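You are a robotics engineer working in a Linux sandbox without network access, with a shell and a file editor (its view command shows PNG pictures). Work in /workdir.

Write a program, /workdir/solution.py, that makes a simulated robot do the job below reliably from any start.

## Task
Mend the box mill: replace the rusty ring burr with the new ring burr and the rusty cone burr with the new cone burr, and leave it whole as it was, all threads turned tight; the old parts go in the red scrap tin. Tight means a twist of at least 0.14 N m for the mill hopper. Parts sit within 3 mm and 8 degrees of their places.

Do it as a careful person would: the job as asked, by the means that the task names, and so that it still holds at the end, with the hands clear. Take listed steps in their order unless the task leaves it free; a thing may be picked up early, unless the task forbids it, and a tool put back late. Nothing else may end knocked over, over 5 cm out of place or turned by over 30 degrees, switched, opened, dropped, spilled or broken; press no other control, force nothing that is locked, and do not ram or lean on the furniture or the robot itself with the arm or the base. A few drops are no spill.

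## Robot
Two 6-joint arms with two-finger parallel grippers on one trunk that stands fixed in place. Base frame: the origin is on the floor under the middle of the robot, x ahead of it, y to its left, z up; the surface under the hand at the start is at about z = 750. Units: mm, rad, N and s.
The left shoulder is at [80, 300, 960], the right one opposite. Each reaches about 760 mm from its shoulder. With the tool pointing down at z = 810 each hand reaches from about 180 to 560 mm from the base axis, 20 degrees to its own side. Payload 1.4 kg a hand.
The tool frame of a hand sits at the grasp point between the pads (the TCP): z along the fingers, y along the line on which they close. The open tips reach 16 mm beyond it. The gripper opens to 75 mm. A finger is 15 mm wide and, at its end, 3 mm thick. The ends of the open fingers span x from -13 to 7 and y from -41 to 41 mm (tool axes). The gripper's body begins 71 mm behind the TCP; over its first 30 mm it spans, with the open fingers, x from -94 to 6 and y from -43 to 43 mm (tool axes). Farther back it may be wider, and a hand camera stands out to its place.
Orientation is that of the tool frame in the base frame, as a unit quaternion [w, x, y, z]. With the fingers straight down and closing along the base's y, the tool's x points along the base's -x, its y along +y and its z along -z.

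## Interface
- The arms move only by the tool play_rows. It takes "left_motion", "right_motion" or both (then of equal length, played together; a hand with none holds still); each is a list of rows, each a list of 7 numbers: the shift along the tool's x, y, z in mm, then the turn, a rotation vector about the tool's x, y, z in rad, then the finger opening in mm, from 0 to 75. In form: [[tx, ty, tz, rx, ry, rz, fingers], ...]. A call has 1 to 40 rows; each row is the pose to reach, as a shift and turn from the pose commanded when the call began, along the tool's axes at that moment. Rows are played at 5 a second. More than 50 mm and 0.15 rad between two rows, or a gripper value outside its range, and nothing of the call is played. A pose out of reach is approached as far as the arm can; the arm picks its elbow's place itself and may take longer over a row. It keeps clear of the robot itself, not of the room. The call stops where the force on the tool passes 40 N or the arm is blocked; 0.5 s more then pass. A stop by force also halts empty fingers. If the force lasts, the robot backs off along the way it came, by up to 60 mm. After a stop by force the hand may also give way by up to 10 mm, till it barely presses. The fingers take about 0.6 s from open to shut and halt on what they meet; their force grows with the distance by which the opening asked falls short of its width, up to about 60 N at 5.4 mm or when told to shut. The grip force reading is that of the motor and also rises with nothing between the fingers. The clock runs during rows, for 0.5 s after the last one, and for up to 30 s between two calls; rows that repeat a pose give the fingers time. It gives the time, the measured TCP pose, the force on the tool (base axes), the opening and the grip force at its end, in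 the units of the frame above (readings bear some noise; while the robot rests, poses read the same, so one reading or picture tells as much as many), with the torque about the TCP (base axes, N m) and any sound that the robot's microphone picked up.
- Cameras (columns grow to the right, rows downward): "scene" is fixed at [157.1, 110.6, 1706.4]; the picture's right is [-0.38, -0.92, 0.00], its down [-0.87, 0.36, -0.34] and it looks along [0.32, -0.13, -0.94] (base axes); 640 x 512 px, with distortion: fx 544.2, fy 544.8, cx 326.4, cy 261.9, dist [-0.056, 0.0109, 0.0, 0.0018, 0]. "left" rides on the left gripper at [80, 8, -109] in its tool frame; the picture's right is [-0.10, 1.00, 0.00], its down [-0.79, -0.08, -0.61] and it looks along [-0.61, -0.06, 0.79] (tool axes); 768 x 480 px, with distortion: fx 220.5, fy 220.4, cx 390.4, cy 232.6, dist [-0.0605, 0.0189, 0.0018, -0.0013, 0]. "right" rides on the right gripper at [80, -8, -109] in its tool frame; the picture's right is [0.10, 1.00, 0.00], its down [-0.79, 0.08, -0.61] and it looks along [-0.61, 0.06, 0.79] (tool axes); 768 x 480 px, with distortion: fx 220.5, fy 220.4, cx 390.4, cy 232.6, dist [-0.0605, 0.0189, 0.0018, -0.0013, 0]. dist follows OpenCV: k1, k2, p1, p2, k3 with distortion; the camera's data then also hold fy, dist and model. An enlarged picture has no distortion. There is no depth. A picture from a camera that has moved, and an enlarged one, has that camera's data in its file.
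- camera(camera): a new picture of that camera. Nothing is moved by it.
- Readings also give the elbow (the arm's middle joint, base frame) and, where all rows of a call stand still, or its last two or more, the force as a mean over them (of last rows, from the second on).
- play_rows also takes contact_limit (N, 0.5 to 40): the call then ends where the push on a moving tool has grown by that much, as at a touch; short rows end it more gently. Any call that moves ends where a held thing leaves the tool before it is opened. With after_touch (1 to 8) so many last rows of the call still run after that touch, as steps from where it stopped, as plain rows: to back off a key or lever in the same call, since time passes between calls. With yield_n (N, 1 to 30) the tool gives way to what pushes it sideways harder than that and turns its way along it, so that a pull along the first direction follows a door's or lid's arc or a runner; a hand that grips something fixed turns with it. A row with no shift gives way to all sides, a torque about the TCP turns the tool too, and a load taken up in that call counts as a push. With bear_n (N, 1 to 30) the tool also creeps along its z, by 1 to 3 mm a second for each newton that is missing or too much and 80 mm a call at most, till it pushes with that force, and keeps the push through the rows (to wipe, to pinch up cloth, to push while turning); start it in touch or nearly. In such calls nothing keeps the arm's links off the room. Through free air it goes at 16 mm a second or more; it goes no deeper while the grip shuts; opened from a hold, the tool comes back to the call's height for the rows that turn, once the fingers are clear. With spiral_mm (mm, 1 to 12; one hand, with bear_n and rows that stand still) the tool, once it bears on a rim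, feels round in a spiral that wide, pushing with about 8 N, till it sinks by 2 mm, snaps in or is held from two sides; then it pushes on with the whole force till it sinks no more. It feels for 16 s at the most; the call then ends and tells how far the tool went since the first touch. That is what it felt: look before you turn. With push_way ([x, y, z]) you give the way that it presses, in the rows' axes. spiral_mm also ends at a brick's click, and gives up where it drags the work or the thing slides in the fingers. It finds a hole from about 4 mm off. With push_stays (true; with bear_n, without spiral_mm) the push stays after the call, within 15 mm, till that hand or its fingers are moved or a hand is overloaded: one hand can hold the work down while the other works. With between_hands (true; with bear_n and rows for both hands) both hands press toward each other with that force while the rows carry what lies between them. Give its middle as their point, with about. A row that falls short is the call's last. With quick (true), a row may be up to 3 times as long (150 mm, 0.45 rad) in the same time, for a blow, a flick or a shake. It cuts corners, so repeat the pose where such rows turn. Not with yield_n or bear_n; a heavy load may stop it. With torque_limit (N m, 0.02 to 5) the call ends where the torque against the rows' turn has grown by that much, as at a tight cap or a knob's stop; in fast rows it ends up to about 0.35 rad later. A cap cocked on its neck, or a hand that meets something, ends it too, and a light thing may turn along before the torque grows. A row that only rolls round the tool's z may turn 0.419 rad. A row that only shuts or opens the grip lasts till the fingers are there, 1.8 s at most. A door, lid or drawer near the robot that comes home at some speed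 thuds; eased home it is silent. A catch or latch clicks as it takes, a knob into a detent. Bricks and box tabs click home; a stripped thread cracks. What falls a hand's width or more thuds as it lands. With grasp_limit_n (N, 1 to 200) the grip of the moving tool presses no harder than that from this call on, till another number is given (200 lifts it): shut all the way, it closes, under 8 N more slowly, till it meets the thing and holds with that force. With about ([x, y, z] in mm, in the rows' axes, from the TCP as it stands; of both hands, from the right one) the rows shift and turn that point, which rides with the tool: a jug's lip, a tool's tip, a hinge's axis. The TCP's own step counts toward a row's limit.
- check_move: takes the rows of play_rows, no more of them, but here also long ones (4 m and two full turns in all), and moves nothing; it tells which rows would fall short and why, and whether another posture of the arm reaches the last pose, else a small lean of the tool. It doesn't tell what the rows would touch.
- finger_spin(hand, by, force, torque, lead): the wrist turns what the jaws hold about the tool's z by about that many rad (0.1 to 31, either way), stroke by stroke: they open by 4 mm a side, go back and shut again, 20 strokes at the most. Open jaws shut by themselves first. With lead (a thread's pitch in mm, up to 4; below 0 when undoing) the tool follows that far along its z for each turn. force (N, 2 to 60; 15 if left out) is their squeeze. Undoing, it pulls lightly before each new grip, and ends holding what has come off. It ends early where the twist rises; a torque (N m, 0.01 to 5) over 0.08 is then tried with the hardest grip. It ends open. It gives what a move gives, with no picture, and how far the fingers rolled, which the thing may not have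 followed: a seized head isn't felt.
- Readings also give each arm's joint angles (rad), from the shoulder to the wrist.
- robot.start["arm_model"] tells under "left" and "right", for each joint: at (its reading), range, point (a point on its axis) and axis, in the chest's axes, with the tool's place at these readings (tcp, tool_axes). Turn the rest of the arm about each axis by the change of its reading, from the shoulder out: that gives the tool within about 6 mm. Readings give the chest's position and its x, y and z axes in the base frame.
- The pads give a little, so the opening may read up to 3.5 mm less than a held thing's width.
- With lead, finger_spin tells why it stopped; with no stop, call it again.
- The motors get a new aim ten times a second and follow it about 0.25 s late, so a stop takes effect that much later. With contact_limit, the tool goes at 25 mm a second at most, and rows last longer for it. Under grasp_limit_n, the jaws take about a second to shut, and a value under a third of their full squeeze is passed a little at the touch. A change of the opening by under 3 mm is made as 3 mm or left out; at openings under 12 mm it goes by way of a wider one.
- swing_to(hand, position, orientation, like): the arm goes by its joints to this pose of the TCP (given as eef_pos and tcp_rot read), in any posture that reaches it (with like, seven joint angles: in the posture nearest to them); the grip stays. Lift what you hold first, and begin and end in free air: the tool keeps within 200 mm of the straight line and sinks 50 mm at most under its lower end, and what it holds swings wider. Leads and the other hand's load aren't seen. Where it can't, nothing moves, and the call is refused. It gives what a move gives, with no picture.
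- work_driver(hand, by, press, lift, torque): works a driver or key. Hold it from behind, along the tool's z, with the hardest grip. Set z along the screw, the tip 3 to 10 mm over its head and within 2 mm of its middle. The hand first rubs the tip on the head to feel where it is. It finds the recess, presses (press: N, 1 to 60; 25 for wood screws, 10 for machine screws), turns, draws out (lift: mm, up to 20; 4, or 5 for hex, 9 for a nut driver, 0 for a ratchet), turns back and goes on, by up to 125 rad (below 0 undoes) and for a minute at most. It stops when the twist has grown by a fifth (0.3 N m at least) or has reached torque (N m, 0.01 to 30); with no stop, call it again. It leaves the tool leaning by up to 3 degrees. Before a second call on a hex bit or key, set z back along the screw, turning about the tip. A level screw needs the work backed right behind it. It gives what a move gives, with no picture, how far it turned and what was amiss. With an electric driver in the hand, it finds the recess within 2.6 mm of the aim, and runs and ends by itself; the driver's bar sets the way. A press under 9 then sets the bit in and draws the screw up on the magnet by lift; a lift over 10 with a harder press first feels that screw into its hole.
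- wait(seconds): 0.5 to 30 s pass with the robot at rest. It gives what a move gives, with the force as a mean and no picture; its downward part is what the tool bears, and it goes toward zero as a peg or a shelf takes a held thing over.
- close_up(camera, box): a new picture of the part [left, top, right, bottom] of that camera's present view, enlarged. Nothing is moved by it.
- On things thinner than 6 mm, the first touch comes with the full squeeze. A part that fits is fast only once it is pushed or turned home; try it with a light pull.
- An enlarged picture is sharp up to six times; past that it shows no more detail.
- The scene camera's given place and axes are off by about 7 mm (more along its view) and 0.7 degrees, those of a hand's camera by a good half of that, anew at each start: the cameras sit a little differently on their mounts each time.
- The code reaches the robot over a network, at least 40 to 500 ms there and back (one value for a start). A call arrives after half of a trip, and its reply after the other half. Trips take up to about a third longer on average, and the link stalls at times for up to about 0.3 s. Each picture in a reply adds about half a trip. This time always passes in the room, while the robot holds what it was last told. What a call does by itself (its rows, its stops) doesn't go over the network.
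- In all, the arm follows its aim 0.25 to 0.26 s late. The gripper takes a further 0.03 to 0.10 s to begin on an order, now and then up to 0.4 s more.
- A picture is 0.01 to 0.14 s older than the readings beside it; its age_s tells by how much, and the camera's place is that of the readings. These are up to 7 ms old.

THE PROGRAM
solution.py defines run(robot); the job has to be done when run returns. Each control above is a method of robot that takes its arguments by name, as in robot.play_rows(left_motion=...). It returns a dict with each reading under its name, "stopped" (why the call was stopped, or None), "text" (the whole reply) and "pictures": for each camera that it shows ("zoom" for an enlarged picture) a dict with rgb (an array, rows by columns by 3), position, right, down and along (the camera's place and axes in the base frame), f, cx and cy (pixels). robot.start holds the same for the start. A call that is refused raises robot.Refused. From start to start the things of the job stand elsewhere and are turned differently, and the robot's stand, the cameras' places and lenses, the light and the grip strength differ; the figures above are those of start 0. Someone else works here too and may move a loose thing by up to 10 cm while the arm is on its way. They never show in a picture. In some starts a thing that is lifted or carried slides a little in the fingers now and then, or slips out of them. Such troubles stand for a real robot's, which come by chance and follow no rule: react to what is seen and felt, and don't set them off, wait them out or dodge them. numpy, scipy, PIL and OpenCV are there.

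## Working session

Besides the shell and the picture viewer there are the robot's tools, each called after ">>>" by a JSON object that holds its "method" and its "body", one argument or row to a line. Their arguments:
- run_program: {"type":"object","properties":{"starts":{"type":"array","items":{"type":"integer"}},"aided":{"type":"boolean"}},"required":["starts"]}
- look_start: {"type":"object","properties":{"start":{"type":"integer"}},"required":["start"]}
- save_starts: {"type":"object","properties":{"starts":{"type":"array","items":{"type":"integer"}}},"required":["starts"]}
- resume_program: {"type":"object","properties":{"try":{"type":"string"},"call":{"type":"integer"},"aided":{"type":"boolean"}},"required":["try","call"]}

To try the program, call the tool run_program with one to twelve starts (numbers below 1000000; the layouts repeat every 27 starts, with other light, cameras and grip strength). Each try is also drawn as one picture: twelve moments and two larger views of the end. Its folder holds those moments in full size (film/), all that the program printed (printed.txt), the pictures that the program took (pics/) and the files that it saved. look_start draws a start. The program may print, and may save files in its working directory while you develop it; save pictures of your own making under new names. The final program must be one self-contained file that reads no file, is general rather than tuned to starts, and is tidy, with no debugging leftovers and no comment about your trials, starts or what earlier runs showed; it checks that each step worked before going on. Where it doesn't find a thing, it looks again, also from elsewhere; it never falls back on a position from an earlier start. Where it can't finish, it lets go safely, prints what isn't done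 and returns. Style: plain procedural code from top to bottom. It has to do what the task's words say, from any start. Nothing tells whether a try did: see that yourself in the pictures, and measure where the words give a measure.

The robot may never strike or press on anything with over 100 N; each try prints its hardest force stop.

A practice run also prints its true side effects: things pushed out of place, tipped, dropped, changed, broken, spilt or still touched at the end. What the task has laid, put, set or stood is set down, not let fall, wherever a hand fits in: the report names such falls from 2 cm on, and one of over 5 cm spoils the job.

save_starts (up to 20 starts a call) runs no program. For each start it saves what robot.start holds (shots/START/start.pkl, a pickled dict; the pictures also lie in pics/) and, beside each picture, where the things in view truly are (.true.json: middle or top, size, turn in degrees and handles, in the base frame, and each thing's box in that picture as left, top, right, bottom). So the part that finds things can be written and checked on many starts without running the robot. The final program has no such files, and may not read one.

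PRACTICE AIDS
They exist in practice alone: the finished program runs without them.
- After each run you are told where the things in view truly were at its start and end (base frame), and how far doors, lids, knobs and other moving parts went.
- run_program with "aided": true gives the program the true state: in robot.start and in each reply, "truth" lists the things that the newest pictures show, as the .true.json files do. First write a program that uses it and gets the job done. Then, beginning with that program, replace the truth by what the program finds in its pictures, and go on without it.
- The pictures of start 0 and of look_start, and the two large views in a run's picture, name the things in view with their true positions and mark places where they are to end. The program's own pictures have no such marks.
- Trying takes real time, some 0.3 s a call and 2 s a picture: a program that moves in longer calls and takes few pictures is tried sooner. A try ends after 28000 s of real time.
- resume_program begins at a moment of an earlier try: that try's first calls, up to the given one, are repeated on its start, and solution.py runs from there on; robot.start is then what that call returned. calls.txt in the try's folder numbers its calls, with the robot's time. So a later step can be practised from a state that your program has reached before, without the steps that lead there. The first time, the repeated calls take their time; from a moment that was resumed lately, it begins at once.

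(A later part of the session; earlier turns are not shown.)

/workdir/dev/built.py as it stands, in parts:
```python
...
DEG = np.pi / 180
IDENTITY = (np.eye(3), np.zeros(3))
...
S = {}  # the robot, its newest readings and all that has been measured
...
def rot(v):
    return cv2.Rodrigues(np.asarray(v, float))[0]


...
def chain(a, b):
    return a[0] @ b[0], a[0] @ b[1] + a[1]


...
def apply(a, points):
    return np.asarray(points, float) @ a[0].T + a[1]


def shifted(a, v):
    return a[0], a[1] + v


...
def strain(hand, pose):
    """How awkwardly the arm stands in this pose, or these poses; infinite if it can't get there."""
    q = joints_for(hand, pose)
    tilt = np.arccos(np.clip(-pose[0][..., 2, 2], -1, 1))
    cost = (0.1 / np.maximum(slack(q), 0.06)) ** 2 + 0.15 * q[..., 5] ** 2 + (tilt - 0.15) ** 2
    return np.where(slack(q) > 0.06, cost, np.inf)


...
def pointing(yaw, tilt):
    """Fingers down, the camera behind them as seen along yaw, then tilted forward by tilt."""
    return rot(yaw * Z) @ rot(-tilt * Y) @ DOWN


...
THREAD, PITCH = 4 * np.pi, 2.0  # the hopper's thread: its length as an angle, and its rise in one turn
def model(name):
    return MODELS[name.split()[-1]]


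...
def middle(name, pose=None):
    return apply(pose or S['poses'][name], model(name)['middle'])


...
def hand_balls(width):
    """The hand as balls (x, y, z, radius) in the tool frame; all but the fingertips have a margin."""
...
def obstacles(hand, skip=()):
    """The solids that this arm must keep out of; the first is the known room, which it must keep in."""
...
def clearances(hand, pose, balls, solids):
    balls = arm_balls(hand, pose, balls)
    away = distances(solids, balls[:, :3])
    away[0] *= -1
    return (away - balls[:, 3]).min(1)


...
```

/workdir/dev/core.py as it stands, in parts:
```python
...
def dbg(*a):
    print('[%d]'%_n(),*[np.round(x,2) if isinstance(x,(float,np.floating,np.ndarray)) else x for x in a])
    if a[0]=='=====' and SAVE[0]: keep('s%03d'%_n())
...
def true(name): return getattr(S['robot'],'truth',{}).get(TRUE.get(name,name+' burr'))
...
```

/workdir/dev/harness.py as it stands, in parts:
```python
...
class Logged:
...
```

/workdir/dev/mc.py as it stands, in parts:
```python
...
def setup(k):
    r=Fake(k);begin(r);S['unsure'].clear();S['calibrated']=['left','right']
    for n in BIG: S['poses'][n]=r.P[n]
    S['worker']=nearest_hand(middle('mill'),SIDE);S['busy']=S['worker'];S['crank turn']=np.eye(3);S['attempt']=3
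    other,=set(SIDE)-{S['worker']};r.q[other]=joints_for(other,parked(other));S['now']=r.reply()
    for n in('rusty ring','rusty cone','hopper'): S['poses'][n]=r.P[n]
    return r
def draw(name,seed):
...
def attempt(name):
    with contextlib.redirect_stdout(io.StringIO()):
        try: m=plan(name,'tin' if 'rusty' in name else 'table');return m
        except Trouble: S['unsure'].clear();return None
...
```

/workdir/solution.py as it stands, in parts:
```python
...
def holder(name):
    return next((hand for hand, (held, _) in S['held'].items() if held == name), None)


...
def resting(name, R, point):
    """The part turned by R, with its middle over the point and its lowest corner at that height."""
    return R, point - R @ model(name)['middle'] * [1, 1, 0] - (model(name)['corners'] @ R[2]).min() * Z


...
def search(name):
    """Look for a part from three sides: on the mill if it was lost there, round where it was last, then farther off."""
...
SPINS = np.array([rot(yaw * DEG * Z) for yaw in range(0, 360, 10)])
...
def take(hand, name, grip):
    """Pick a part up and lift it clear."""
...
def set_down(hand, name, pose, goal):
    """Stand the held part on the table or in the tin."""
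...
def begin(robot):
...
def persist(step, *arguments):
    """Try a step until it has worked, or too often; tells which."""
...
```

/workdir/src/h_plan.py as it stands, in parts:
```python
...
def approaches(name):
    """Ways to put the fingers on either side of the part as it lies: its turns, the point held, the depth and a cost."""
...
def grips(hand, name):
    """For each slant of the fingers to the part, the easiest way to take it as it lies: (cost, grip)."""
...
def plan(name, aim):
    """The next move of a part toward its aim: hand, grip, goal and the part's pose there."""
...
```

```bash
cd /workdir; cat src/g_see.py
```

```text
# ---------------------------------------------------------------- looking

def mounted(hand, pic, skip):
    """Give the picture its camera's true pose, and note all that blocks its view but the things to skip."""
    here = tool(hand)
    blockers = [placed(hand_solids(opening(hand)), here), placed(BODY, IDENTITY, -15), *solids_about(skip, -2)]
    if hand in S['held'] and S['held'][hand][0] not in skip:
        name, grip = S['held'][hand]
        blockers.append(placed(model(name)['solids'], chain(here, grip), 1))
    return dict(pic, pose=chain(here, S['mount'][hand]), blockers=np.vstack(blockers))


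def close_up(hand, point, half, skip=()):
    """An enlarged picture that takes in half a width of so many mm round the point."""
    view = mounted(hand, S['views'][hand], skip)
    rows, columns = view['rgb'].shape[:2]
    slant = unit(point - view['pose'][1]) @ view['pose'][0][:, 2]
    half_height = np.clip(half * px_per_mm(view, point) / max(slant, 0.5), rows / 12, rows / 2)
    reach = half_height * np.array([columns / rows, 1])
    centre = np.clip(project(view, point)[0], reach, [columns, rows] - reach)
    box = [int(round(v)) for v in (*(centre - reach), *(centre + reach))]
    for _ in range(3):
        pic = as_picture(act('close_up', camera=hand, box=box)['pictures']['zoom'])
        eye = reading(hand, 'eef_pos') + forward(hand, joints(hand))[0] @ S['stated eye'][hand]
        if norm(pic['pose'][1] - eye) < 1.5:
            break
        act('wait', seconds=0.5)  # the arm had not yet come to rest
    return mounted(hand, pic, skip)


def measure_mount(hand):
    """Find the camera's true place on the hand from its view of the open fingers."""
    pic = close_up(hand, tool(hand)[1], 40)
    pic.update(pose=S['mount'][hand], blockers=np.zeros((0, 14, 4)))
    edges, axes = finger_edges(opening(hand)), pic['pose'][0]
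    guesses = [shifted(IDENTITY, depth * axes[:, 2]) for depth in range(-16, 17, 2)]
    score, pose = match(pic, lambda eye: edges, guesses, 14, 0.5, (4, 0.3), axes)
    dbg('mount', hand, score, pose[1])
    if score > S['mount score'][hand]:
        S['mount'][hand], S['mount score'][hand] = chain(inverse(pose), S['mount'][hand]), score


def variants(name, pose, rise, turns):
    """The pose and its like: higher, lower, and turned by these rotation vectors, given in degrees."""
    return [turned(shifted(pose, k * rise * Z), rot(turn * DEG), middle(name, pose))
            for k in (-1, 0, 1) for turn in turns]


def measure_roughly(hand, name, pose):
    """A big thing's score and pose, where the arm's own pose may be some degrees off."""
    edges = model(name)['edges']
    pic = close_up(hand, middle(name, pose), model(name)['size'] + 35, [name] + riders(name))
    guesses = variants(name, pose, 14, [yaw * Z for yaw in range(-10, 11, 5)])
    firsts = [match(pic, edges, guesses, 38, grain, (30, 5))[1] for grain in (1.5, 3)]
    turns = [3 * (yaw * Z + tip) for yaw in (-1, 0, 1) for tip in (0, X, -X, Y, -Y)]
    score, found = best(match(pic, edges, variants(name, first, 8, turns), 12, 1.5, (30, 5)) for first in firsts)
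    score *= min(1, in_view(pic, edges, found) / 0.6)
    dbg_fit('rough', name, pic, score, pose, found)
    return score, found


def match_big(pic, name, pose, reach):
    """A big thing's score and pose.  Seen from near, its outline changes as it shifts, so a wide search
    also sets out from places round about."""
    def from_places(places, slide, grain):
        guesses = [guess for place in places for guess in variants(name, levelled(place), 5, [-4 * Z, 0 * Z, 4 * Z])]
        return match(pic, model(name)['edges'], guesses, slide, grain, (4, (0.6, 0.6, 3)))

    results = [from_places([pose], reach, 1)]
    if reach > 10:
        places = [shifted(pose, 2 / 3 * reach * (x * X + y * Y)) for x in (-1, 0, 1) for y in (-1, 0, 1)]
        results.append(from_places([from_places(places, 0.4 * reach, 2)[1]], 6, 1))
    return best(results)


def measure(hand, name, pose, reach):
    """A thing's score and pose in a close-up of where it is thought to be."""
    shape = model(name)
    pic = close_up(hand, middle(name, pose), shape['size'] + reach / 2, [name] + riders(name))
    if name in BIG:
        score, found = match_big(pic, name, pose, reach)
    else:
        spreads = (4, 4, 2), (4, 4, 5 if name == 'crank' else 1e-3)
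        score, found = preferring([match(pic, shape['edges'], variants(name, way, 3, [0 * Z]), reach, 0.7, spreads)
                                   for way in either_way_up(name, pose)])
        score *= min(1, in_view(pic, shape['edges'], found) / 0.5)
    dbg_fit('measure', name, pic, score, pose, found)
    return score, found


def sight(hand, name, reach):
    """Make sure that a thing is where it is thought to be, and take its pose anew."""
    score, pose = measure(hand, name, S['poses'][name], reach)
    if score < model(name)['sure']:
        S['unsure'].add(name)
        raise Trouble('the %s is not where it was' % name)
    note(name, pose)


def see_held(hand):
    """Measure how the part sits in the fingers; it may have slid or swung."""
    name, grip = S['held'][hand]
    shape, pose = model(name), chain(tool(hand), grip)
    pic = close_up(hand, middle(name, pose), shape['size'] + 8, [name])
    closing, pads = tool(hand)[0][:, 1], apply(tool(hand), 8 * Z)
    slid = [shifted(turned(pose, rot(swing * DEG * closing), pads), -sunk * Z)
            for swing in range(-24, 25, 8) for sunk in (0, 4, 8)]
    spreads, axes = (2, (3, 3, 3 if name == 'crank' else 1e-3)), pic['pose'][0]
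    fits = [match(pic, shape['edges'], [way], 4, 0.6, spreads, axes) for way in either_way_up(name, pose)]
    score, found = preferring(fits + [match(pic, shape['edges'], slid, 6, 0.6, spreads, axes)])
    dbg_fit('held', name, pic, score, pose, found)
    if score > shape['sure'] - 0.05:
        S['held'][hand], S['poses'][name] = (name, chain(inverse(tool(hand)), found)), found


# ---------------------------------------------------------------- finding the big things

GRID = np.dstack([*np.mgrid[40:760:4, -720:720:4], np.full((180, 360), TABLE)])
LOOKOUTS = (('left', 0, 0.35), ('right', 0, 0.35), ('right', -0.7, 0), ('right', 0.7, 0.35), ('left', -0.7, 0.35),
            ('left', 0.7, 0), ('left', -0.5, 0), ('right', 0.5, 0), ('right', -0.4, 0.35), ('left', 0.4, 0.35))


def likeness(pic, name):
    """How much each point of the table looks like the red tin or the pale board; for the mill, what is in view."""
    points = (GRID + 15 * Z).reshape(-1, 3)
    shown = seen(pic, points).reshape(180, 360)
    rgb = sample(pic['rgb'].astype(np.float32), project(pic, points).reshape(180, 360, 2)) + 1
    (r, g, b), light = np.moveaxis(rgb, 2, 0) / rgb.sum(2), rgb.sum(2) / np.median(rgb.sum(2)[shown])
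    red = (r - g - 1.5 * (g - b) - 0.05) / 0.15
    pale = np.minimum(2 * g - r - b + 0.03, g - b - 0.04) / 0.04 * (light - 0.7).clip(0, 0.4) / 0.4
    return shown * {'tin': red, 'board': pale, 'mill': np.ones_like(r)}[name].clip(0, 1)


def apart(results, name, distance, count):
    """The first so many of these (score, pose) that differ from each other."""
    kept = []
    for score, pose in results:
        if all(norm(middle(name, pose) - middle(name, other)) > distance or pose[0][:, 2] @ other[0][:, 2] < 0.9
               for _, other in kept):
            kept.append((score, pose))
        if len(kept) == count:
            break
    return kept


def spot(hand, wide, name):
    """Look for a big thing in a wide picture, and make sure of it in a close-up."""
    shape, colour, eye = model(name), likeness(wide, name), wide['pose'][1]
    likely = cv2.dilate(cv2.blur(colour, (17, 17)), np.ones((19, 19))) > 0.35
    likely &= (np.linalg.norm(GRID[..., :2], axis=2) < 730) & (np.linalg.norm((GRID - eye)[..., :2], axis=2) < 480)
    guesses = [(rot(yaw * DEG * Z), tile) for tile in GRID[9::18, 9::18][likely[9::18, 9::18]]
               for yaw in range(0, shape['period'], 10)]
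    if not guesses:
        return
    fits = []
    for _, guess in apart(seek([wide], shape['edges'], guesses, 45, 2.5), name, 40, 6):
        ray = guess[1] - eye
        nearby = [turned(shifted(guess, depth * ray), rot(yaw * DEG * Z), guess[1] + depth * ray)
                  for yaw in (-5, 0, 5) for depth in (-0.08, 0, 0.08)]
        score, pose = match(wide, shape['edges'], nearby, 15, 2, (30, (3, 3, 6)))
        tint = colour[np.linalg.norm(GRID - guess[1], axis=2) < 40].sum() / 314
        dbg('  spot', name, score, tint, pose[1], lean(pose) / DEG)
        if score > 0.5 and tint > 0.35 and in_view(wide, shape['edges'], pose) > 0.5:
            fits.append((score, pose))
    for _, guess in sorted(fits, key=lambda result: -result[0])[:2]:
        score, pose = measure_roughly(hand, name, guess)
        standing = lean(pose) < 10 * DEG and abs(pose[1][2] - TABLE) < 45
        if score > shape['sure'] + 0.05 and standing and in_view(wide, shape['edges'], pose) > 0.6:
            R, foot = turned(pose, rot(np.cross(pose[0][:, 2], Z) / 2), eye)  # half of its lean is put down to the arm
            note(name, levelled((R, eye + (foot - eye) * (eye[2] - TABLE) / (eye[2] - foot[2]))))
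            return


def survey():
    """Look round until the mill, the tin and the board are all found: from here if one was lost, then from on high."""
    stations = [(hand, lookout(hand, swing, tilt)) for hand, swing, tilt in LOOKOUTS]
    for hand, station in [(S['busy'], tool(S['busy']))] * bool(S['poses']) + stations:
        if S['unsure'] & set(BIG):
            travel(hand, station)
            at_rest = [name for name in S['poses'] if not holder(name)]
            wide = mounted(hand, as_picture(act('camera', camera=hand)['pictures'][hand]), at_rest)
            for name in BIG:
                if name in S['unsure']:
                    spot(hand, wide, name)
    for name in S['unsure'] & set(BIG):
        raise Trouble('the %s is nowhere to be seen' % name)


def nearest_hand(point, hands):
    return min(hands, key=lambda hand: span(hand, point))


def inspect(name):
    """Go and have a good look at a big thing."""
    hand = nearest_hand(middle(name), S['calibrated'])
    look_at(hand, middle(name), 160)
    score, pose = measure_roughly(hand, name, levelled(S['poses'][name]))
    if score < model(name)['sure']:
        S['unsure'].add(name)
        raise Trouble('the %s is not where it was' % name)
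    note(name, levelled(pose))


# ---------------------------------------------------------------- calibrating the arms

def solve_offsets(hand, sightings, start):
    """The joints' offsets and the thing's pose that best explain some sightings of it, and the worst miss.
    A sighting holds the joint readings and the camera's pose in the thing's frame."""
    offsets, pose = np.zeros(6), start
    prior = 1 / np.square([0.8 * DEG, 1.5 * DEG, 1.5 * DEG, 3 * DEG, 2 * DEG, 3 * DEG, 30, 30, 1.5, 10 * DEG])
    for _ in range(5):
        normal, pull, misses = np.diag(prior), -prior * np.r_[offsets, gap(start, pose)[[0, 1, 2, 5]]], []
        for q, camera in sightings:
            seen_at, here = chain(chain(pose, camera), inverse(S['mount'][hand])), forward(hand, q + offsets)
            by_joints = [gap(here, forward(hand, q + offsets + 1e-5 * e)) / 1e-5 for e in np.eye(6)]
            by_thing = [*np.eye(6)[:3], np.r_[np.cross(Z, seen_at[1] - pose[1]), Z]]
            rows, weight = np.vstack([by_joints, -np.array(by_thing)]), stiffness(1.4, 0.25)
            misses.append(gap(here, seen_at))
            normal, pull = normal + rows @ weight @ rows.T, pull + rows @ weight @ misses[-1]
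        step = np.linalg.solve(normal, pull)
        offsets, pose = offsets + step[:6], nudged(pose, np.r_[step[6:9], 0, 0, step[9]])
    return offsets, pose, max(norm(miss[:3]) for miss in misses)


def calibrate(hand, name):
    """The joints read some degrees wrong: learn by how much from four views of a big thing."""
    sightings = []
    for yaw, tilt in ((0, 0.1), (-1, 0.4), (0, 0.6), (1, 0.2)):
        look_at(hand, middle(name), 150, yaw, tilt)
        if S['mount score'][hand] < 0.72:
            measure_mount(hand)
        score, pose = measure_roughly(hand, name, S['poses'][name])
        if score > model(name)['sure']:
            sightings.append((joints(hand), chain(inverse(pose), chain(tool(hand), S['mount'][hand]))))
            S['offsets'][hand], pose, miss = solve_offsets(hand, sightings, S['poses'][name])
            note(name, levelled(pose))
            dbg('offsets', hand, S['offsets'][hand] / DEG, 'miss', miss, pose[1])
        elif not sightings:
            break
    if len(sightings) < 3 or miss > 5 or S['mount score'][hand] < 0.55:
        S['offsets'][hand] = np.zeros(6)
        S['unsure'].add(name)
        raise Trouble('the views of the %s do not agree' % name)
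    S['calibrated'].append(hand)


# ---------------------------------------------------------------- finding the parts

def attitudes(name, tilts, step):
    """The part tilted by each of these angles, in all directions that look different; the crank tilts sideways."""
    axis, differs = (X, lambda tilt: True) if name == 'crank' else (Y, lambda tilt: tilt % 180)
    return [rot(yaw * DEG * Z) @ rot(tilt * DEG * axis)
            for tilt in tilts for yaw in range(0, 360, step if differs(tilt) else 360)]


def rests(name, point):
    """The poses in which a part may have come to rest about this point: flat, or leaning on something near."""
    beyond = {big: outside(big, point) for big in BIG}
    turns = attitudes(name, model(name)['tilts'], 20)
    if name == 'crank':  # upside down it rests on hub and knob, a little aslant
        turns = attitudes(name, (0, 90, -90), 9) + [R @ rot(8 * DEG * Y) for R in attitudes(name, (180,), 9)]
    floors = [model(big)['top'][2] for big in BIG if beyond[big] < 15] + [0] * bool(min(beyond.values()) > -15)
    if beyond['mill'] < 0:
        floors += (135, 143, 150) if name == 'crank' else (88, 96, 104)
    ways = [(floor, R) for floor in floors for R in turns]
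    if name != 'crank' and distances(np.vstack(solids_about([name])), point[None] + (min(floors) + 10) * Z).min() < 35:
        ways += [(min(floors) + 8 * (beyond['mill'] < 0), R) for R in attitudes(name, (20, 40, 65, 115, 140), 30)]
    return [resting(name, R, point + floor * Z) for floor, R in ways]


def fallen_back(name):
    """The poses of a part that has dropped down the spindle."""
    return [chain(S['poses']['mill'], (R, (model(name)['home'] + rise) * Z))
            for R in attitudes(name, (0,), 4) for rise in (0, 4, 8)]


def eye_catchers(pics, centre):
    """The points of the table within a hand's length of the centre over which all the pictures show something small."""
    points = GRID[np.linalg.norm((GRID - centre)[..., :2], axis=2) < 180]
    floors = points + np.outer([80 * (outside('mill', point) < 0) for point in points], Z)
    values = np.zeros(len(points))
    for rise in (10, 22, 34):
        shown = np.array([seen(pic, floors + rise * Z) for pic in pics])
        logs = np.log([speckle(pic, floors + rise * Z, 1, 7) + 0.01 for pic in pics])
        values = np.maximum(values, np.exp((logs * shown).sum(0) / shown.sum(0).clip(min=1)) * np.sqrt(shown.mean(0)))
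    places = []
    while len(places) < 20 and values.max() > 0.15:
        places.append(points[values.argmax()])
        values[np.linalg.norm(points - places[-1], axis=1) < 25] = 0
    return places


def candidates(name, pics, centre):
    """Where these pictures most likely show the part: (score, pose), the best first."""
    edges, size = model(name)['edges'], model(name)['size']
    groups = [(rests(name, place), 0.85 * size, (3, 8), 0) for place in eye_catchers(pics, centre)]
    if over_mill(S['poses'][name]):
        groups.append((fallen_back(name), 3, (1.5, 2), 0.15))
    results = []
    for guesses, reach, spreads, favour in groups:
        for _, guess in apart(seek(pics, edges, guesses, reach, size / 21), name, 8, 4):
            _, pose = fit(pics, edges, guess, spreads, size / 21 * np.array([1.7, 1.7, 1.2, 1.2, 0.8, 0.8]))
            shown = np.array([in_view(pic, edges, pose) for pic in pics])
            scores = [all_round(pic, edges, fit([pic], edges, pose, (1, 1), (0.8, 0.5, 0.3, 0.3))[1]) for pic in pics]
            results.append((favour + (scores * (shown / 0.7).clip(max=1)) @ shown / max(shown.sum(), 1), pose))
    dbg('  candidates', name, *[np.r_[score, middle(name, pose), lean(pose) / DEG] for score, pose in apart(sorted(results, key=lambda result: -result[0]), name, 8, 4)])
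    return apart(sorted(results, key=lambda result: -result[0]), name, 8, 4)


def scrutinize(hand, name, guess):
    """Go near, and see how surely this is the part; rusty burrs are told from new ones by their mottled skin."""
    shape = model(name)
    look_at(hand, middle(name, guess), 80)
    _, pose = measure(hand, name, guess, 10)
    pic = close_up(hand, middle(name, pose), shape['size'] + 4, [name])
    skin = apply(pose, (0.7 * shape['corners'] + 0.3 * shape['corners'][:, None]).reshape(-1, 3))
    skin = skin[seen(pic, skin)]
    if not len(skin) or in_view(pic, shape['edges'], pose) < 0.4:
        return 0.0, pose
    mottled = np.median(speckle(pic, skin, 1 / 3, 2))
    dbg('  scrutiny', name, all_round(pic, shape['edges'], pose), 'mottled', mottled, middle(name, pose), lean(pose) / DEG)
    if name.startswith('new' if mottled > 0.135 else 'rusty'):
        return 0.0, pose
    return all_round(pic, shape['edges'], pose), pose


def search(name):
    """Look for a part from three sides: on the mill if it was lost there, round where it was last, then farther off."""
    for big in BIG:
        if outside(big, S['poses'][name][1]) < 60:
            inspect(big)
    last = S['poses'][name][1]
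    places = [last * [1, 1, 0] + (TABLE + 20) * Z + out * level(k * np.pi / 2)
              for k, out in enumerate((0, 0, 170, 170, 170, 170))]
    if over_mill(S['poses'][name]):
        places.insert(0, apply(S['poses']['mill'], 110 * Z))
    for k, place in enumerate(places):
        hand, pics, results = nearest_hand(place, S['calibrated']), [], [(0.7, None)]
        if not 150 < span(hand, place) < 700:
            continue
        for yaw in (0.4, -1.2, 1.2) if k % 2 else (-0.8, 0.8, 0):
            look_at(hand, place, 150, yaw, 0.25)
            pics.append(close_up(hand, place, 150, [name]))
        for likely, guess in candidates(name, pics, place):
            if likely > max(0.25, best(results)[0] - 0.75):
                with suppress(Trouble):
                    proof, pose = scrutinize(hand, name, guess)
                    results.append((likely + proof if proof > 0.2 else 0, pose))
        if best(results)[1]:
            note(name, best(results)[1])
            return
    raise Trouble('the %s is nowhere to be seen' % name)
```

```bash
cd /workdir; sed -n 1,75p src/c_edges.py; nproc; ls runs | tail -20
```

```text
# ---------------------------------------------------------------- edge models

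def segment(a, b, n):
    """Points along a straight edge, each with its tangent."""
    a, b = np.array(a, float), np.array(b, float)
    return np.c_[a + np.outer((np.arange(n) + 0.5) / n, b - a), np.tile(unit(b - a), (n, 1))]


def circle(r, z, n, x=0.0):
    a = 2 * np.pi * (np.arange(n) + 0.5) / n
    return np.c_[x + r * np.cos(a), r * np.sin(a), np.full(n, z), -np.sin(a), np.cos(a), np.zeros(n)]


def flanks(r0, z0, r1, z1, n, eye, x=0.0):
    """The two outlines of an upright cylinder or cone."""
    foot = x * X
    ratio = (r0 + (r1 - r0) * (eye[2] - z0) / (z1 - z0)) / (norm((eye - foot)[:2]) + 1e-9)
    if abs(ratio) > 0.97:
        return np.zeros((0, 6))
    ways = [level(heading(eye - foot) + s * np.arccos(ratio)) for s in (1, -1)]
    return np.vstack([segment(foot + r0 * u + z0 * Z, foot + r1 * u + z1 * Z, n) for u in ways])


def fillet(r, z, radius, n, eye, x=0.0):
    """The outline of a cylinder's rounded top edge."""
    edge = circle(r - radius, z - radius, n, x)
    across = unit(np.cross(edge[:, 3:], eye - edge[:, :3]))
    across *= np.sign((across[:, :2] * (edge[:, :2] - [x, 0])).sum(1))[:, None]
    edge[:, :3] += radius * across
    return edge[across[:, 2] > 0]


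def slab(length, width, low, high, radius, corner, eye):
    """The outline of a flat box with rounded edges."""
    edges = []
    for k in range(4):
        u, v = level(k * np.pi / 2), level((k + 1) * np.pi / 2)
        out, along = (width / 2, length / 2) if k % 2 else (length / 2, width / 2)
        near = eye @ u > out
        core = (out - radius) * u + (low + radius if near else high - radius) * Z
        edge = segment(core - (along - corner) * v, core + (along - corner) * v, 24)
        across = unit(np.cross(v, core - eye))
        edge[:, :3] += radius * across * np.sign(across @ (u - Z if near else u + Z))
        edges.append(edge)
    return np.vstack(edges)


def facing(edge, eye):
    """That side of a circle round the z axis which faces the eye."""
    return edge[((eye[:2] - edge[:, :2]) * edge[:, :2]).sum(1) > 0]


def through(edge, eye, r, z):
    """The points that the eye sees through a round hole at height z."""
    crossing = edge[:, :3] + (eye - edge[:, :3]) * ((z - edge[:, 2]) / (eye[2] - edge[:, 2]))[:, None]
    return edge[np.hypot(crossing[:, 0], crossing[:, 1]) < r - 0.5]


def in_sight(edges, eye, solids):
    edges = np.vstack(edges)
    return edges[~hidden(edges[:, :3], eye, solids)]


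# ---------------------------------------------------------------- the things' shapes

def ring_edges(eye):
    top, mouth, foot, throat = circle(20.75, 20, 60), circle(16.55, 20, 60), circle(20.75, 1.2, 30), circle(13.6, 0, 30)
    sides = flanks(20.75, 3, 20.75, 18, 5, eye)
    if eye[2] > 22:
        return np.vstack([top, mouth, facing(foot, eye), through(throat, eye, 16.55, 20), sides])
    if eye[2] < -2:
        return np.vstack([facing(top, eye), circle(19.6, 0, 60), circle(14.2, 0, 60), sides])
    return np.vstack([facing(top, eye), facing(foot, eye), sides])


2
037_start154
037_start155
037_start156
037_start157
037_start158
038_start149
038_start150
039_start159
039_start160
039_start161
039_start162
039_start163
039_start164
039_start165
039_start166
039_start167
039_start168
039_start169
039_start170
040_start159
```

```bash
cd /workdir/dev; cat > t159b.py <<'EOF'
from mc import *
def hopper_off():
    S['thread']=THREAD
    with contextlib.redirect_stdout(io.StringIO()):
        S['attempt']=0
        h,g,goal,pose=plan('hopper','table');S['poses']['hopper']=pose;S['attempt']=3
    return pose[1].round()
if sys.argv[1]=='159':
    setup(24)
    S['poses']['mill']=(rot(-68*DEG*Z),np.array([506.,251,750]))
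    for n in('rusty ring','rusty cone','hopper'): S['poses'][n]=chain(S['poses']['mill'],shifted(IDENTITY,model(n)['home']*Z))
    S['poses']['crank']=(np.array([[-1.,0,0],[0,0,1],[0,1,0]]),np.array([689.,208,763]))
    m=attempt('crank');print('on',m and (m[0],m[2],m[3][1]))
    print(hopper_off())
    m=attempt('crank');print('off',m and (m[0],m[2],m[3][1],m[1][1]))
else:
    on=off=0
    for seed in eval(sys.argv[1]):
        k,P=draw('crank',seed);a=attempt('crank')
        if not a or len(sys.argv)>2:
            p=hopper_off();b=attempt('crank');print(seed,bool(a),bool(b),middle('crank').round(),p,flush=True)
EOF
python3 t159b.py 159; (timeout 550 python3 t159b.py "range(70)" all > /tmp/a.txt &  timeout 550 python3 t159b.py "range(70,140)" all > /tmp/b.txt; wait); cat /tmp/a.txt /tmp/b.txt | grep False; cat /tmp/a.txt /tmp/b.txt | wc -l
```

```text
on None
[380. 140. 750.]
off None
35 False False [656. 409. 766.] [400. 240. 750.]
36 False False [617. 248. 762.] [360. 100. 750.]
84 False False [600.  45. 766.] [360. 140. 750.]
91 False False [654. 151. 762.] [360. 120. 750.]
126 False False [668.  41. 766.] [ 360. -160.  750.]
140
```

```bash
cd /workdir/dev; cat > t159c.py <<'EOF'
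from mc import *
setup(24)
S['poses']['mill']=(rot(-68*DEG*Z),np.array([506.,251,750]))
for n in('rusty ring','rusty cone','hopper'): S['poses'][n]=chain(S['poses']['mill'],shifted(IDENTITY,model(n)['home']*Z))
name='crank';P=S['poses']['crank']=(np.array([[-1.,0,0],[0,0,1],[0,1,0]]),np.array([689.,208,763]))
w='left'
for off in (0,1):
    if off: S['poses']['hopper']=(np.eye(3),np.array([380.,140,750]))
    labels=['room','table','body','sh','sh','idle']+[n for n in S['poses'] if n!=name for _ in model(n)['solids']]
    solids=obstacles(w,[name]);balls=hand_balls(model(name)['gape'])
    for spins,point,depth,extra in approaches(name):
        res=[]
        for slant in range(-175,185,5):
            for R in P[0]@spins@pointing(0,slant*DEG):
                if R[2,2]<-.5 and abs(R[2,1])<.45:
                    T=R,apply(P,point)-depth*R[:,2]
                    if strain(w,T)<np.inf and strain(w,shifted(T,40*Z))<np.inf:
                        c=np.minimum(clearances(w,T,balls,solids),clearances(w,shifted(T,40*Z),balls,solids))
                        res.append((round(c.min(),1),labels[c.argmin()],np.round(R[:,2],2),np.round(R[:,1],2),round(np.sort(c)[1],1),labels[np.argsort(c)[1]]))
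        res.sort(key=lambda r:-r[0]);print(off,point,len(res));[print('   ',r) for r in res[:4]]
    print(len(grips(w,name)))
EOF
python3 t159c.py; sed -n 75,185p ../src/c_edges.py
```

```text
0 [ 0.   0.  15.5] 0
0 [ 0.  0. 10.] 4
    (np.float64(-39.9), 'mill', array([ 0.64,  0.  , -0.77]), array([0., 1., 0.]), np.float64(-10.7), 'hopper')
    (np.float64(-41.1), 'mill', array([ 0.71,  0.  , -0.71]), array([0., 1., 0.]), np.float64(-12.7), 'hopper')
    (np.float64(-41.9), 'mill', array([ 0.77,  0.  , -0.64]), array([0., 1., 0.]), np.float64(-10.3), 'mill')
    (np.float64(-42.3), 'mill', array([ 0.82,  0.  , -0.57]), array([0., 1., 0.]), np.float64(-10.4), 'table')
0 [67.  0. 20.] 49
    (np.float64(0.9), 'table', array([ 0.32,  0.34, -0.88]), array([0.94, 0.  , 0.34]), np.float64(1.5), 'mill')
    (np.float64(-2.7), 'mill', array([ 0.17, -0.26, -0.95]), array([-0.98,  0.  , -0.17]), np.float64(4.8), 'table')
    (np.float64(-2.9), 'mill', array([ 0.16, -0.34, -0.93]), array([-0.98,  0.  , -0.17]), np.float64(4.4), 'table')
    (np.float64(-3.3), 'table', array([ 0.26, -0.64, -0.72]), array([-0.94,  0.  , -0.34]), np.float64(0.8), 'mill')
0
1 [ 0.   0.  15.5] 0
1 [ 0.  0. 10.] 4
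    (np.float64(-39.9), 'mill', array([ 0.64,  0.  , -0.77]), array([0., 1., 0.]), np.float64(-7.1), 'mill')
    (np.float64(-41.1), 'mill', array([ 0.71,  0.  , -0.71]), array([0., 1., 0.]), np.float64(-9.1), 'mill')
    (np.float64(-41.9), 'mill', array([ 0.77,  0.  , -0.64]), array([0., 1., 0.]), np.float64(-10.3), 'mill')
    (np.float64(-42.3), 'mill', array([ 0.82,  0.  , -0.57]), array([0., 1., 0.]), np.float64(-10.4), 'table')
1 [67.  0. 20.] 49
    (np.float64(0.9), 'table', array([ 0.32,  0.34, -0.88]), array([0.94, 0.  , 0.34]), np.float64(1.5), 'mill')
    (np.float64(-2.7), 'mill', array([ 0.17, -0.26, -0.95]), array([-0.98,  0.  , -0.17]), np.float64(4.8), 'table')
    (np.float64(-2.9), 'mill', array([ 0.16, -0.34, -0.93]), array([-0.98,  0.  , -0.17]), np.float64(4.4), 'table')
    (np.float64(-3.3), 'table', array([ 0.26, -0.64, -0.72]), array([-0.94,  0.  , -0.34]), np.float64(0.8), 'mill')
0

def cone_edges(eye):
    top, foot = circle(7.85, 34, 40), circle(11.6, 0, 20)
    sides = [flanks(7.85, 20, 7.85, 33, 6, eye), flanks(12, 1, 8.7, 16, 6, eye)]
    if eye[2] > 36:
        return np.vstack([top, circle(3.33, 34, 20), facing(foot, eye), *sides])
    if eye[2] < -2:
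        return np.vstack([facing(top, eye), circle(11.6, 0, 40), circle(3.33, 0, 20), *sides])
    return np.vstack([facing(top, eye), facing(foot, eye), *sides])


def hopper_edges(eye):
    top, foot, sides = circle(29, 50, 60), circle(29, 0, 40), flanks(29, 3, 29, 47, 12, eye)
    if eye[2] > 52:
        hub = [circle(7.9, 50, 30), circle(3.6, 50, 16)]
        return np.vstack([top, circle(25.8, 50, 60), *hub, facing(foot, eye), sides])
    if eye[2] < -2:  # the hub counts even where the wall hides it, or an upright hopper would fit as well
        return np.vstack([facing(top, eye), circle(29, 0, 60), circle(25.8, 0, 60), circle(7.9, 42, 22), sides])
    return np.vstack([facing(top, eye), facing(foot, eye), sides])


CRANK_CORE = faces([drum(8.8, 1, 8.8, 17), block((0, 74), (-4.3, 4.3), (0.8, 3)), drum(9.3, 8, 9.3, 26, 67)])
MILL_CORE = faces([block((-49.3, 49.3), (-49.3, 49.3), (76.5, 78.2)), block((-46, 46), (-46, 46), (8, 74)),
                   drum(2.5, 86, 2.5, 149), drum(27.9, 85, 27.9, 134.7)])


def crank_edges(eye):
    foot = circle(9.9, 0, 24)
    edges = [fillet(9.9, 19.6, 2.4, 40, eye), flanks(9.9, 4, 9.9, 17, 10, eye),
             foot if eye[2] < 0 else facing(foot, eye),
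             fillet(10.85, 29.9, 5.1, 30, eye, 67), flanks(10.85, 13, 10.85, 24, 8, eye, 67)]
    for y in (4.85, -4.85):
        z = 0.4 if (eye[1] / y > 1) == (eye[2] > 2) else 3.4
        edges.append(segment([13, y, z], [57, y, z], 24))
    return in_sight(edges, eye, CRANK_CORE)


def mill_edges(eye):
    """The box; with the hopper while that is screwed down, else with the seat and the spindle,
    unless a lost part may hide them."""
    edges = [slab(102.1, 102.1, 75.05, 79.65, 1.5, 4, eye), slab(108, 108, 2.95, 13.05, 1.5, 7, eye)]
    if S['thread'] == 0:
        edges += [circle(29, 135, 60), circle(25.76, 135, 60), flanks(29, 88, 29, 132, 12, eye)]
        return in_sight(edges, eye, MILL_CORE)
    if S['unsure'] <= set(BIG):
        edges += [circle(25.3, 93.3, 60), circle(21.05, 93.3, 60)]
        edges += [flanks(2.97, 105, 2.97, 149, 14, eye), circle(1.8, 151.4, 8)]
    parts = [placed(model(name)['solids'], in_mill(S['poses'][name]), -0.7) for name in riders('mill')]
    return in_sight(edges, eye, np.vstack([MILL_CORE[:3], *parts]))


def tin_edges(eye):
    return slab(150, 120, 0, 28, 2.5, 16, eye)


def board_edges(eye):
    return slab(140, 90, 0, 16, 2.5, 5, eye)


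def finger_edges(width):
    pieces = (((3.5, 0, 15.9), (-6.4, 0, 15.9), 12), ((-8.7, 0, 14), (-37.4, 0, -28), 24),
              ((6.6, 2.25, 14), (6.45, 5.9, -6), 20), ((6.4, 7.1, -12), (6.8, 18.4, -40), 20))
    return np.vstack([segment([x0, s * (width / 2 + y0), z0], [x1, s * (width / 2 + y1), z1], n)
                      for s in (1, -1) for (x0, y0, z0), (x1, y1, z1), n in pieces])


def hand_solids(width):
    """The gripper's body and the fingers in the tool frame, a little oversize."""
    lumps = [block((-95, 8), (-75, 75), (-160, -68))]
    for s in (1, -1):
        slices = [block((back, 7.8), (s * (width / 2 - 0.6), s * (width / 2 + out)), [z])
                  for z, back, out in ((-71, -68, 33), (-9, -26, 7.8), (17, -8.5, 3))]
        lumps += [np.vstack(slices[:2]), np.vstack(slices[1:])]
    return faces(lumps)


def thing(edges, lumps, middle, **figures):
    return dict(edges=edges, solids=faces(lumps), corners=np.vstack(lumps), middle=np.array(middle, float), **figures)


# size: half the width of a close-up; sure: the least share of its edges that a picture must bear out.
# Big things: top is the half length, half width and height of what they carry parts on; period their symmetry.
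# Parts: home and mouth are the heights in the mill where the foot ends and where it has to find its way in;
# width and gape the jaws' opening with and round the part; holds the points of its axis that may be gripped
# (height, and depth beyond the TCP); tilts the ways in which it comes to rest.
MODELS = {
    'mill': thing(mill_edges, [block((-55, 55), (-55, 55), (0, 80)), drum(25.3, 80, 25.3, 93.3), drum(3, 93, 3, 151.4)],
                  (0, 0, 70), size=85, sure=0.58, top=(51, 51, 80), period=90),
    'tin': thing(tin_edges, [block((-75, 75), (-60, 60), (0, 4))]
                 + [block((s * 69, s * 75), (-60, 60), (0, 28)) for s in (1, -1)]
                 + [block((-75, 75), (s * 54, s * 60), (0, 28)) for s in (1, -1)],
                 (0, 0, 14), size=90, sure=0.68, top=(69, 54, 4), period=180),
    'board': thing(board_edges, [block((-70, 70), (-45, 45), (0, 16))],
                   (0, 0, 8), size=85, sure=0.6, top=(70, 45, 16), period=180),
    'ring': thing(ring_edges, [drum(20.75, 0, 20.75, 20)], (0, 0, 10), size=26, sure=0.45,
                  home=85, mouth=93.3, width=40.2, gape=62, holds=((17.5, 10), (13, 10)), tilts=(0, 90, 180)),
    'cone': thing(cone_edges, [drum(11.6, 0, 8.5, 18), drum(7.85, 18, 7.85, 34)], (0, 0, 17), size=22, sure=0.38,
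                  home=85, mouth=151.4, width=13.6, gape=36, holds=((30, 10), (27, 14.5)), tilts=(0, 96.3, 180)),
    'hopper': thing(hopper_edges, [drum(29, 0, 29, 50)], (0, 0, 25), size=42, sure=0.5,
                    home=89, mouth=111, width=55.8, gape=75, holds=((29, 10),), tilts=(0, 90, 180)),
    'crank': thing(crank_edges, [drum(9.9, 0, 9.9, 20), block((20, 75), (-5, 5), (0, 4)), drum(11, 4, 11, 30, 67)],
                   (30, 0, 10), size=50, sure=0.55,
                   home=141, mouth=151.4, width=18.3, gape=40, holds=((11.5, 10), (15.5, 10)), tilts=(0, 90))}
BIG = ('mill', 'tin', 'board')
THREAD, PITCH = 4 * np.pi, 2.0  # the hopper's thread: its length as an angle, and its rise in one turn


def model(name):
    return MODELS[name.split()[-1]]
```

```bash
cd /workdir; cat dev/core.py dev/sol_dev.py dev/harness.py dev/sol_drop.py | cut -c1-260; cat dev/dig.sh
```

```text
import glob as _g,os as _o,time as _t
for _f in sorted(_g.glob('/workdir/src/*.py')):
    if not _o.path.basename(_f).startswith('z'): exec(compile(open(_f).read(),_f,'exec'))
np.set_printoptions(precision=2,suppress=True,linewidth=220)
SAVE=[True]
def draw(pic,shape,pose,img=None,col=(0,255,0)):
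    im=np.ascontiguousarray(pic['rgb']).copy() if img is None else img
    for u,v in outline(pic,shape,pose)[1]: cv2.circle(im,(int(u*16),int(v*16)),14,col,-1,cv2.LINE_AA,4)
    return im
def _n(): return getattr(S['robot'],'n',0)
def dbg(*a):
    print('[%d]'%_n(),*[np.round(x,2) if isinstance(x,(float,np.floating,np.ndarray)) else x for x in a])
    if a[0]=='=====' and SAVE[0]: keep('s%03d'%_n())
TRUE={'mill':'box mill','tin':'red scrap tin','board':'spares board','crank':'mill crank','hopper':'mill hopper'}
def true(name): return getattr(S['robot'],'truth',{}).get(TRUE.get(name,name+' burr'))
def dbg_fit(tag,name,pic,score,guess,found):
    dbg(' ',tag,name,score,'moved',np.round(gap(guess,found)*[1,1,1,57.3,57.3,57.3],1),'at',np.round(found[1],1))
    if SAVE[0]:
        import pickle
        _o.makedirs('fits',exist_ok=True);f='fits/%03d_%s_%s'%(_n(),tag,name.replace(' ','_'))
        cv2.imwrite(f+'.jpg',draw(pic,model(name)['edges'],found)[...,::-1])
        pickle.dump(({k:v for k,v in pic.items() if k not in('img','rgb')},guess,found,score,{k:v for k,v in S.items() if k not in('robot','now','views')},dict(getattr(S['robot'],'truth',{}))),open(f+'.pkl','wb'))
def dbg_truth(tag,hand,name):
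    P=S['poses'][name];t=true(name);r=S['now'];o=''
    if 'mill' in S['poses'] and norm(in_mill(P)[1][:2])<20:
        a=bearing(hand,P[1]);d=rot(-a*Z)@S['poses']['mill'][0]@in_mill(P)[1];o='in mill %s lean %.1f'%(np.round(d,1),lean(in_mill(P))/DEG)
        m=true('mill');o+=' | mill %s y%s'%(m['centre'],m['yaw']) if m else ''
    else: o='middle %s lean %.0f'%(np.round(middle(name),1),lean(P)/DEG)
    if t: o+=' | true %s y%s t%s'%(t['centre'],t['yaw'],t['tilt'])
    dbg('   ',tag,name,o,'F',r.get(hand+'_contact_force'),'w',opening(hand))
def dbg_plan(name,cost,hand,grip,goal,pose):
    f=lambda T:'%s tilt %.0f q %s'%(np.round(T[1]),np.arccos(min(1,-T[0][2,2]))/DEG,np.round(joints_for(hand,T)[2:],2))
    dbg('PLAN',name,hand,'->',goal,cost,'slant %.0f'%(np.arccos(-grip[0][2,2])/DEG),'| from',f(chain(S['poses'][name],inverse(grip))),'| to',f(chain(pose,inverse(grip))),'lean %.0f'%(lean(pose)/DEG))
def keep(name):
    import pickle
    _o.makedirs('states',exist_ok=True);pickle.dump({k:v for k,v in S.items() if k not in('robot','now','views')}|{'views':{h:{k:(np.zeros(v.shape,np.uint8) if k=='rgb' else v) for k,v in p.items() if k!='img'} for h,p in S['views'].items()}},open('states/'+na
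def restore(robot,path):
    import pickle
    S.clear();S.update(pickle.load(open(path,'rb')));S['robot']=robot;S['now']=robot.start
def between(a, b):
    axis = np.cross(a, b)
    return rot(unit(axis) * np.arctan2(norm(axis), a @ b))
import sys; sys.path.insert(0,'/workdir/dev')
import core
from harness import Logged
def run(robot): core.run(Logged(robot))
import pickle,sys,time,numpy as np
np.set_printoptions(precision=2,suppress=True,linewidth=200)
class Logged:
    def __init__(s,robot,quiet=True):
        s.r=robot;s.start=robot.start;s.Refused=robot.Refused;s.n=0
        s.f=open('log.pkl','wb');pickle.dump(('start',{},robot.start),s.f);s.truth={}
        s.note(robot.start)
        if quiet: sys.stdout=open('out.txt','w',buffering=1)
    def note(s,r):
        for t in r.get('truth',[]):
            if 'centre' in t: s.truth[t['name']]=t
    def __getattr__(s,name):
        def f(**k):
            s.n+=1
            r=getattr(s.r,name)(**k);s.note(r)
            r2=dict(r);r2['pictures']={c:{a:b for a,b in p.items() if a!='rgb'} for c,p in r.get('pictures',{}).items()}
            pickle.dump((name,k,r2),s.f);s.f.flush()
            ex=[l for l in r['text'].split('\n') if not l.startswith(('left_','right_','chest','time_s','left joints','right joints','taken','truth')) and 'an f, cx' not in l]
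            if ex and name!='check_move': print(f'   [{s.n}] {name}>',' | '.join(ex)[:400])
            return r
        return f
# practice only: lets parts fall on purpose, to exercise the recovery
import sys; sys.path.insert(0,'/workdir/dev')
import numpy as np, core
from core import S
from harness import Logged
CHANCE={'new ring':.35,'new cone':.35,'crank':.85,'hopper':.6,'rusty cone':.85,'rusty ring':.85}
def run(robot):
    rng=np.random.default_rng(int(robot.start['pictures']['left']['rgb'].sum()));play=core.play;due={};seen=set()
    def hooked(hand,moves,**o):
        if hand in S['held'] and not o:
            name=S['held'][hand][0];key=(name,S.get('step'))
            if key not in seen:
                seen.add(key);p=CHANCE[name] if len([k for k in seen if k[0]==name])==1 else .25
                if rng.random()<p: due[name]=S['now']['time_s']+rng.uniform(.4,7)
            if name in due and S['now']['time_s']+.2*len(moves)+.5>due[name]:
                i=int(np.clip((due.pop(name)-S['now']['time_s'])/.2,0,len(moves)-1));w=min(75.,core.opening(hand)+14)
                rows=[[*map(float,m),0.] for m in moves[:i]]+[[*map(float,moves[min(i+k,len(moves)-1)]),w] for k in range(3)]
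                core.act('play_rows',**{hand+'_motion':rows});core.dbg('FORCED DROP',name,core.tool(hand)[1])
                core.act('wait',seconds=1.)
                try: return play(hand,np.zeros((2,6)))
                finally: t=core.true(name) or {};core.dbg('   fell',name,t.get('centre'),t.get('tilt'))
        return play(hand,moves,**o)
    core.play=hooked;persist=core.persist
    def p2(*a): S['step']=S['robot'].n;return persist(*a)
    core.persist=p2
    core.run(Logged(robot))
for d in /workdir/runs/0$1_start*; do f=$d/out.txt; [ -f $f ] || f=$d/printed.txt; echo "$(basename $d) | $(grep -E 'FORCED|Trouble|Not done|mended|Error' $f | sed 's/Trouble: //; s/ from the fingers//; s/The mill is mended.*/OK/; s/^\[[0-9]*\] FORCED DROP/DROP/; s/ \[.*//' | cut -c1-48 | tr '\n' ';' | cut -c1-${2:-330})"; done
```

```bash
cd /workdir; cat > dev/sol_knob.py <<'EOF'
# practice only: exercises the seldom-used grips
import sys; sys.path.insert(0,'/workdir/dev')
import numpy as np, core
from core import *
from harness import Logged
A=core.approaches;W=core.ways_to_rest
def move(name,goal,knob=False,flip=False):
    if name in S['unsure']: search(name)
    try:
        if knob: core.approaches=lambda n:[w for w in A(n) if w[3]==2]
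        if flip:
            def w2(hand,n,grip,g):
                if g!='table': return W(hand,n,grip,g)
                axis=grip[0][1]
                ways=[(6*(off*DEG)**2,spin@rot((180+off)*DEG*axis)) for off in(0,-10,10) for spin in SPINS]
                return [(c,resting(n,R,np.zeros(3))) for c,R in ways if R[2]@grip[0][2]<-.5]
            core.ways_to_rest=w2
        if not holder(name):
            hand,grip,_,_=core.plan(name,goal);take(hand,name,grip)
        hand,_,g,pose=core.plan(name,goal);set_down(hand,name,pose,g)
    finally: core.approaches=A;core.ways_to_rest=W
def step(*a):
    dbg('=====',*[getattr(x,'__name__',x) for x in a],S['now']['time_s']);ok=persist(*a);print('RESULT',[getattr(x,'__name__',x) for x in a],ok,true(a[1]) if len(a)>1 else '');return ok
def run(robot):
    begin(Logged(robot))
    step(get_ready);step(study_mill);step(bring,'new ring','table');S['unsure'].discard('new cone')
    step(bring,'crank','table')
    step(move,'crank','table',True)
    step(move,'crank','side')
    step(move,'crank','side',True)
    step(move,'crank','table',True)
    step(bring,'crank','table')
    step(move,'new ring','side')
    step(move,'new ring','table',False,True)
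    step(bring,'new ring','table')
    step(bring,'crank','mill')
    if S['held']: persist(unload)
    persist(stand_back)
EOF
cp dev/sol_knob.py solution.py; python3 -c "import solution"
```

```text
(no output)
```

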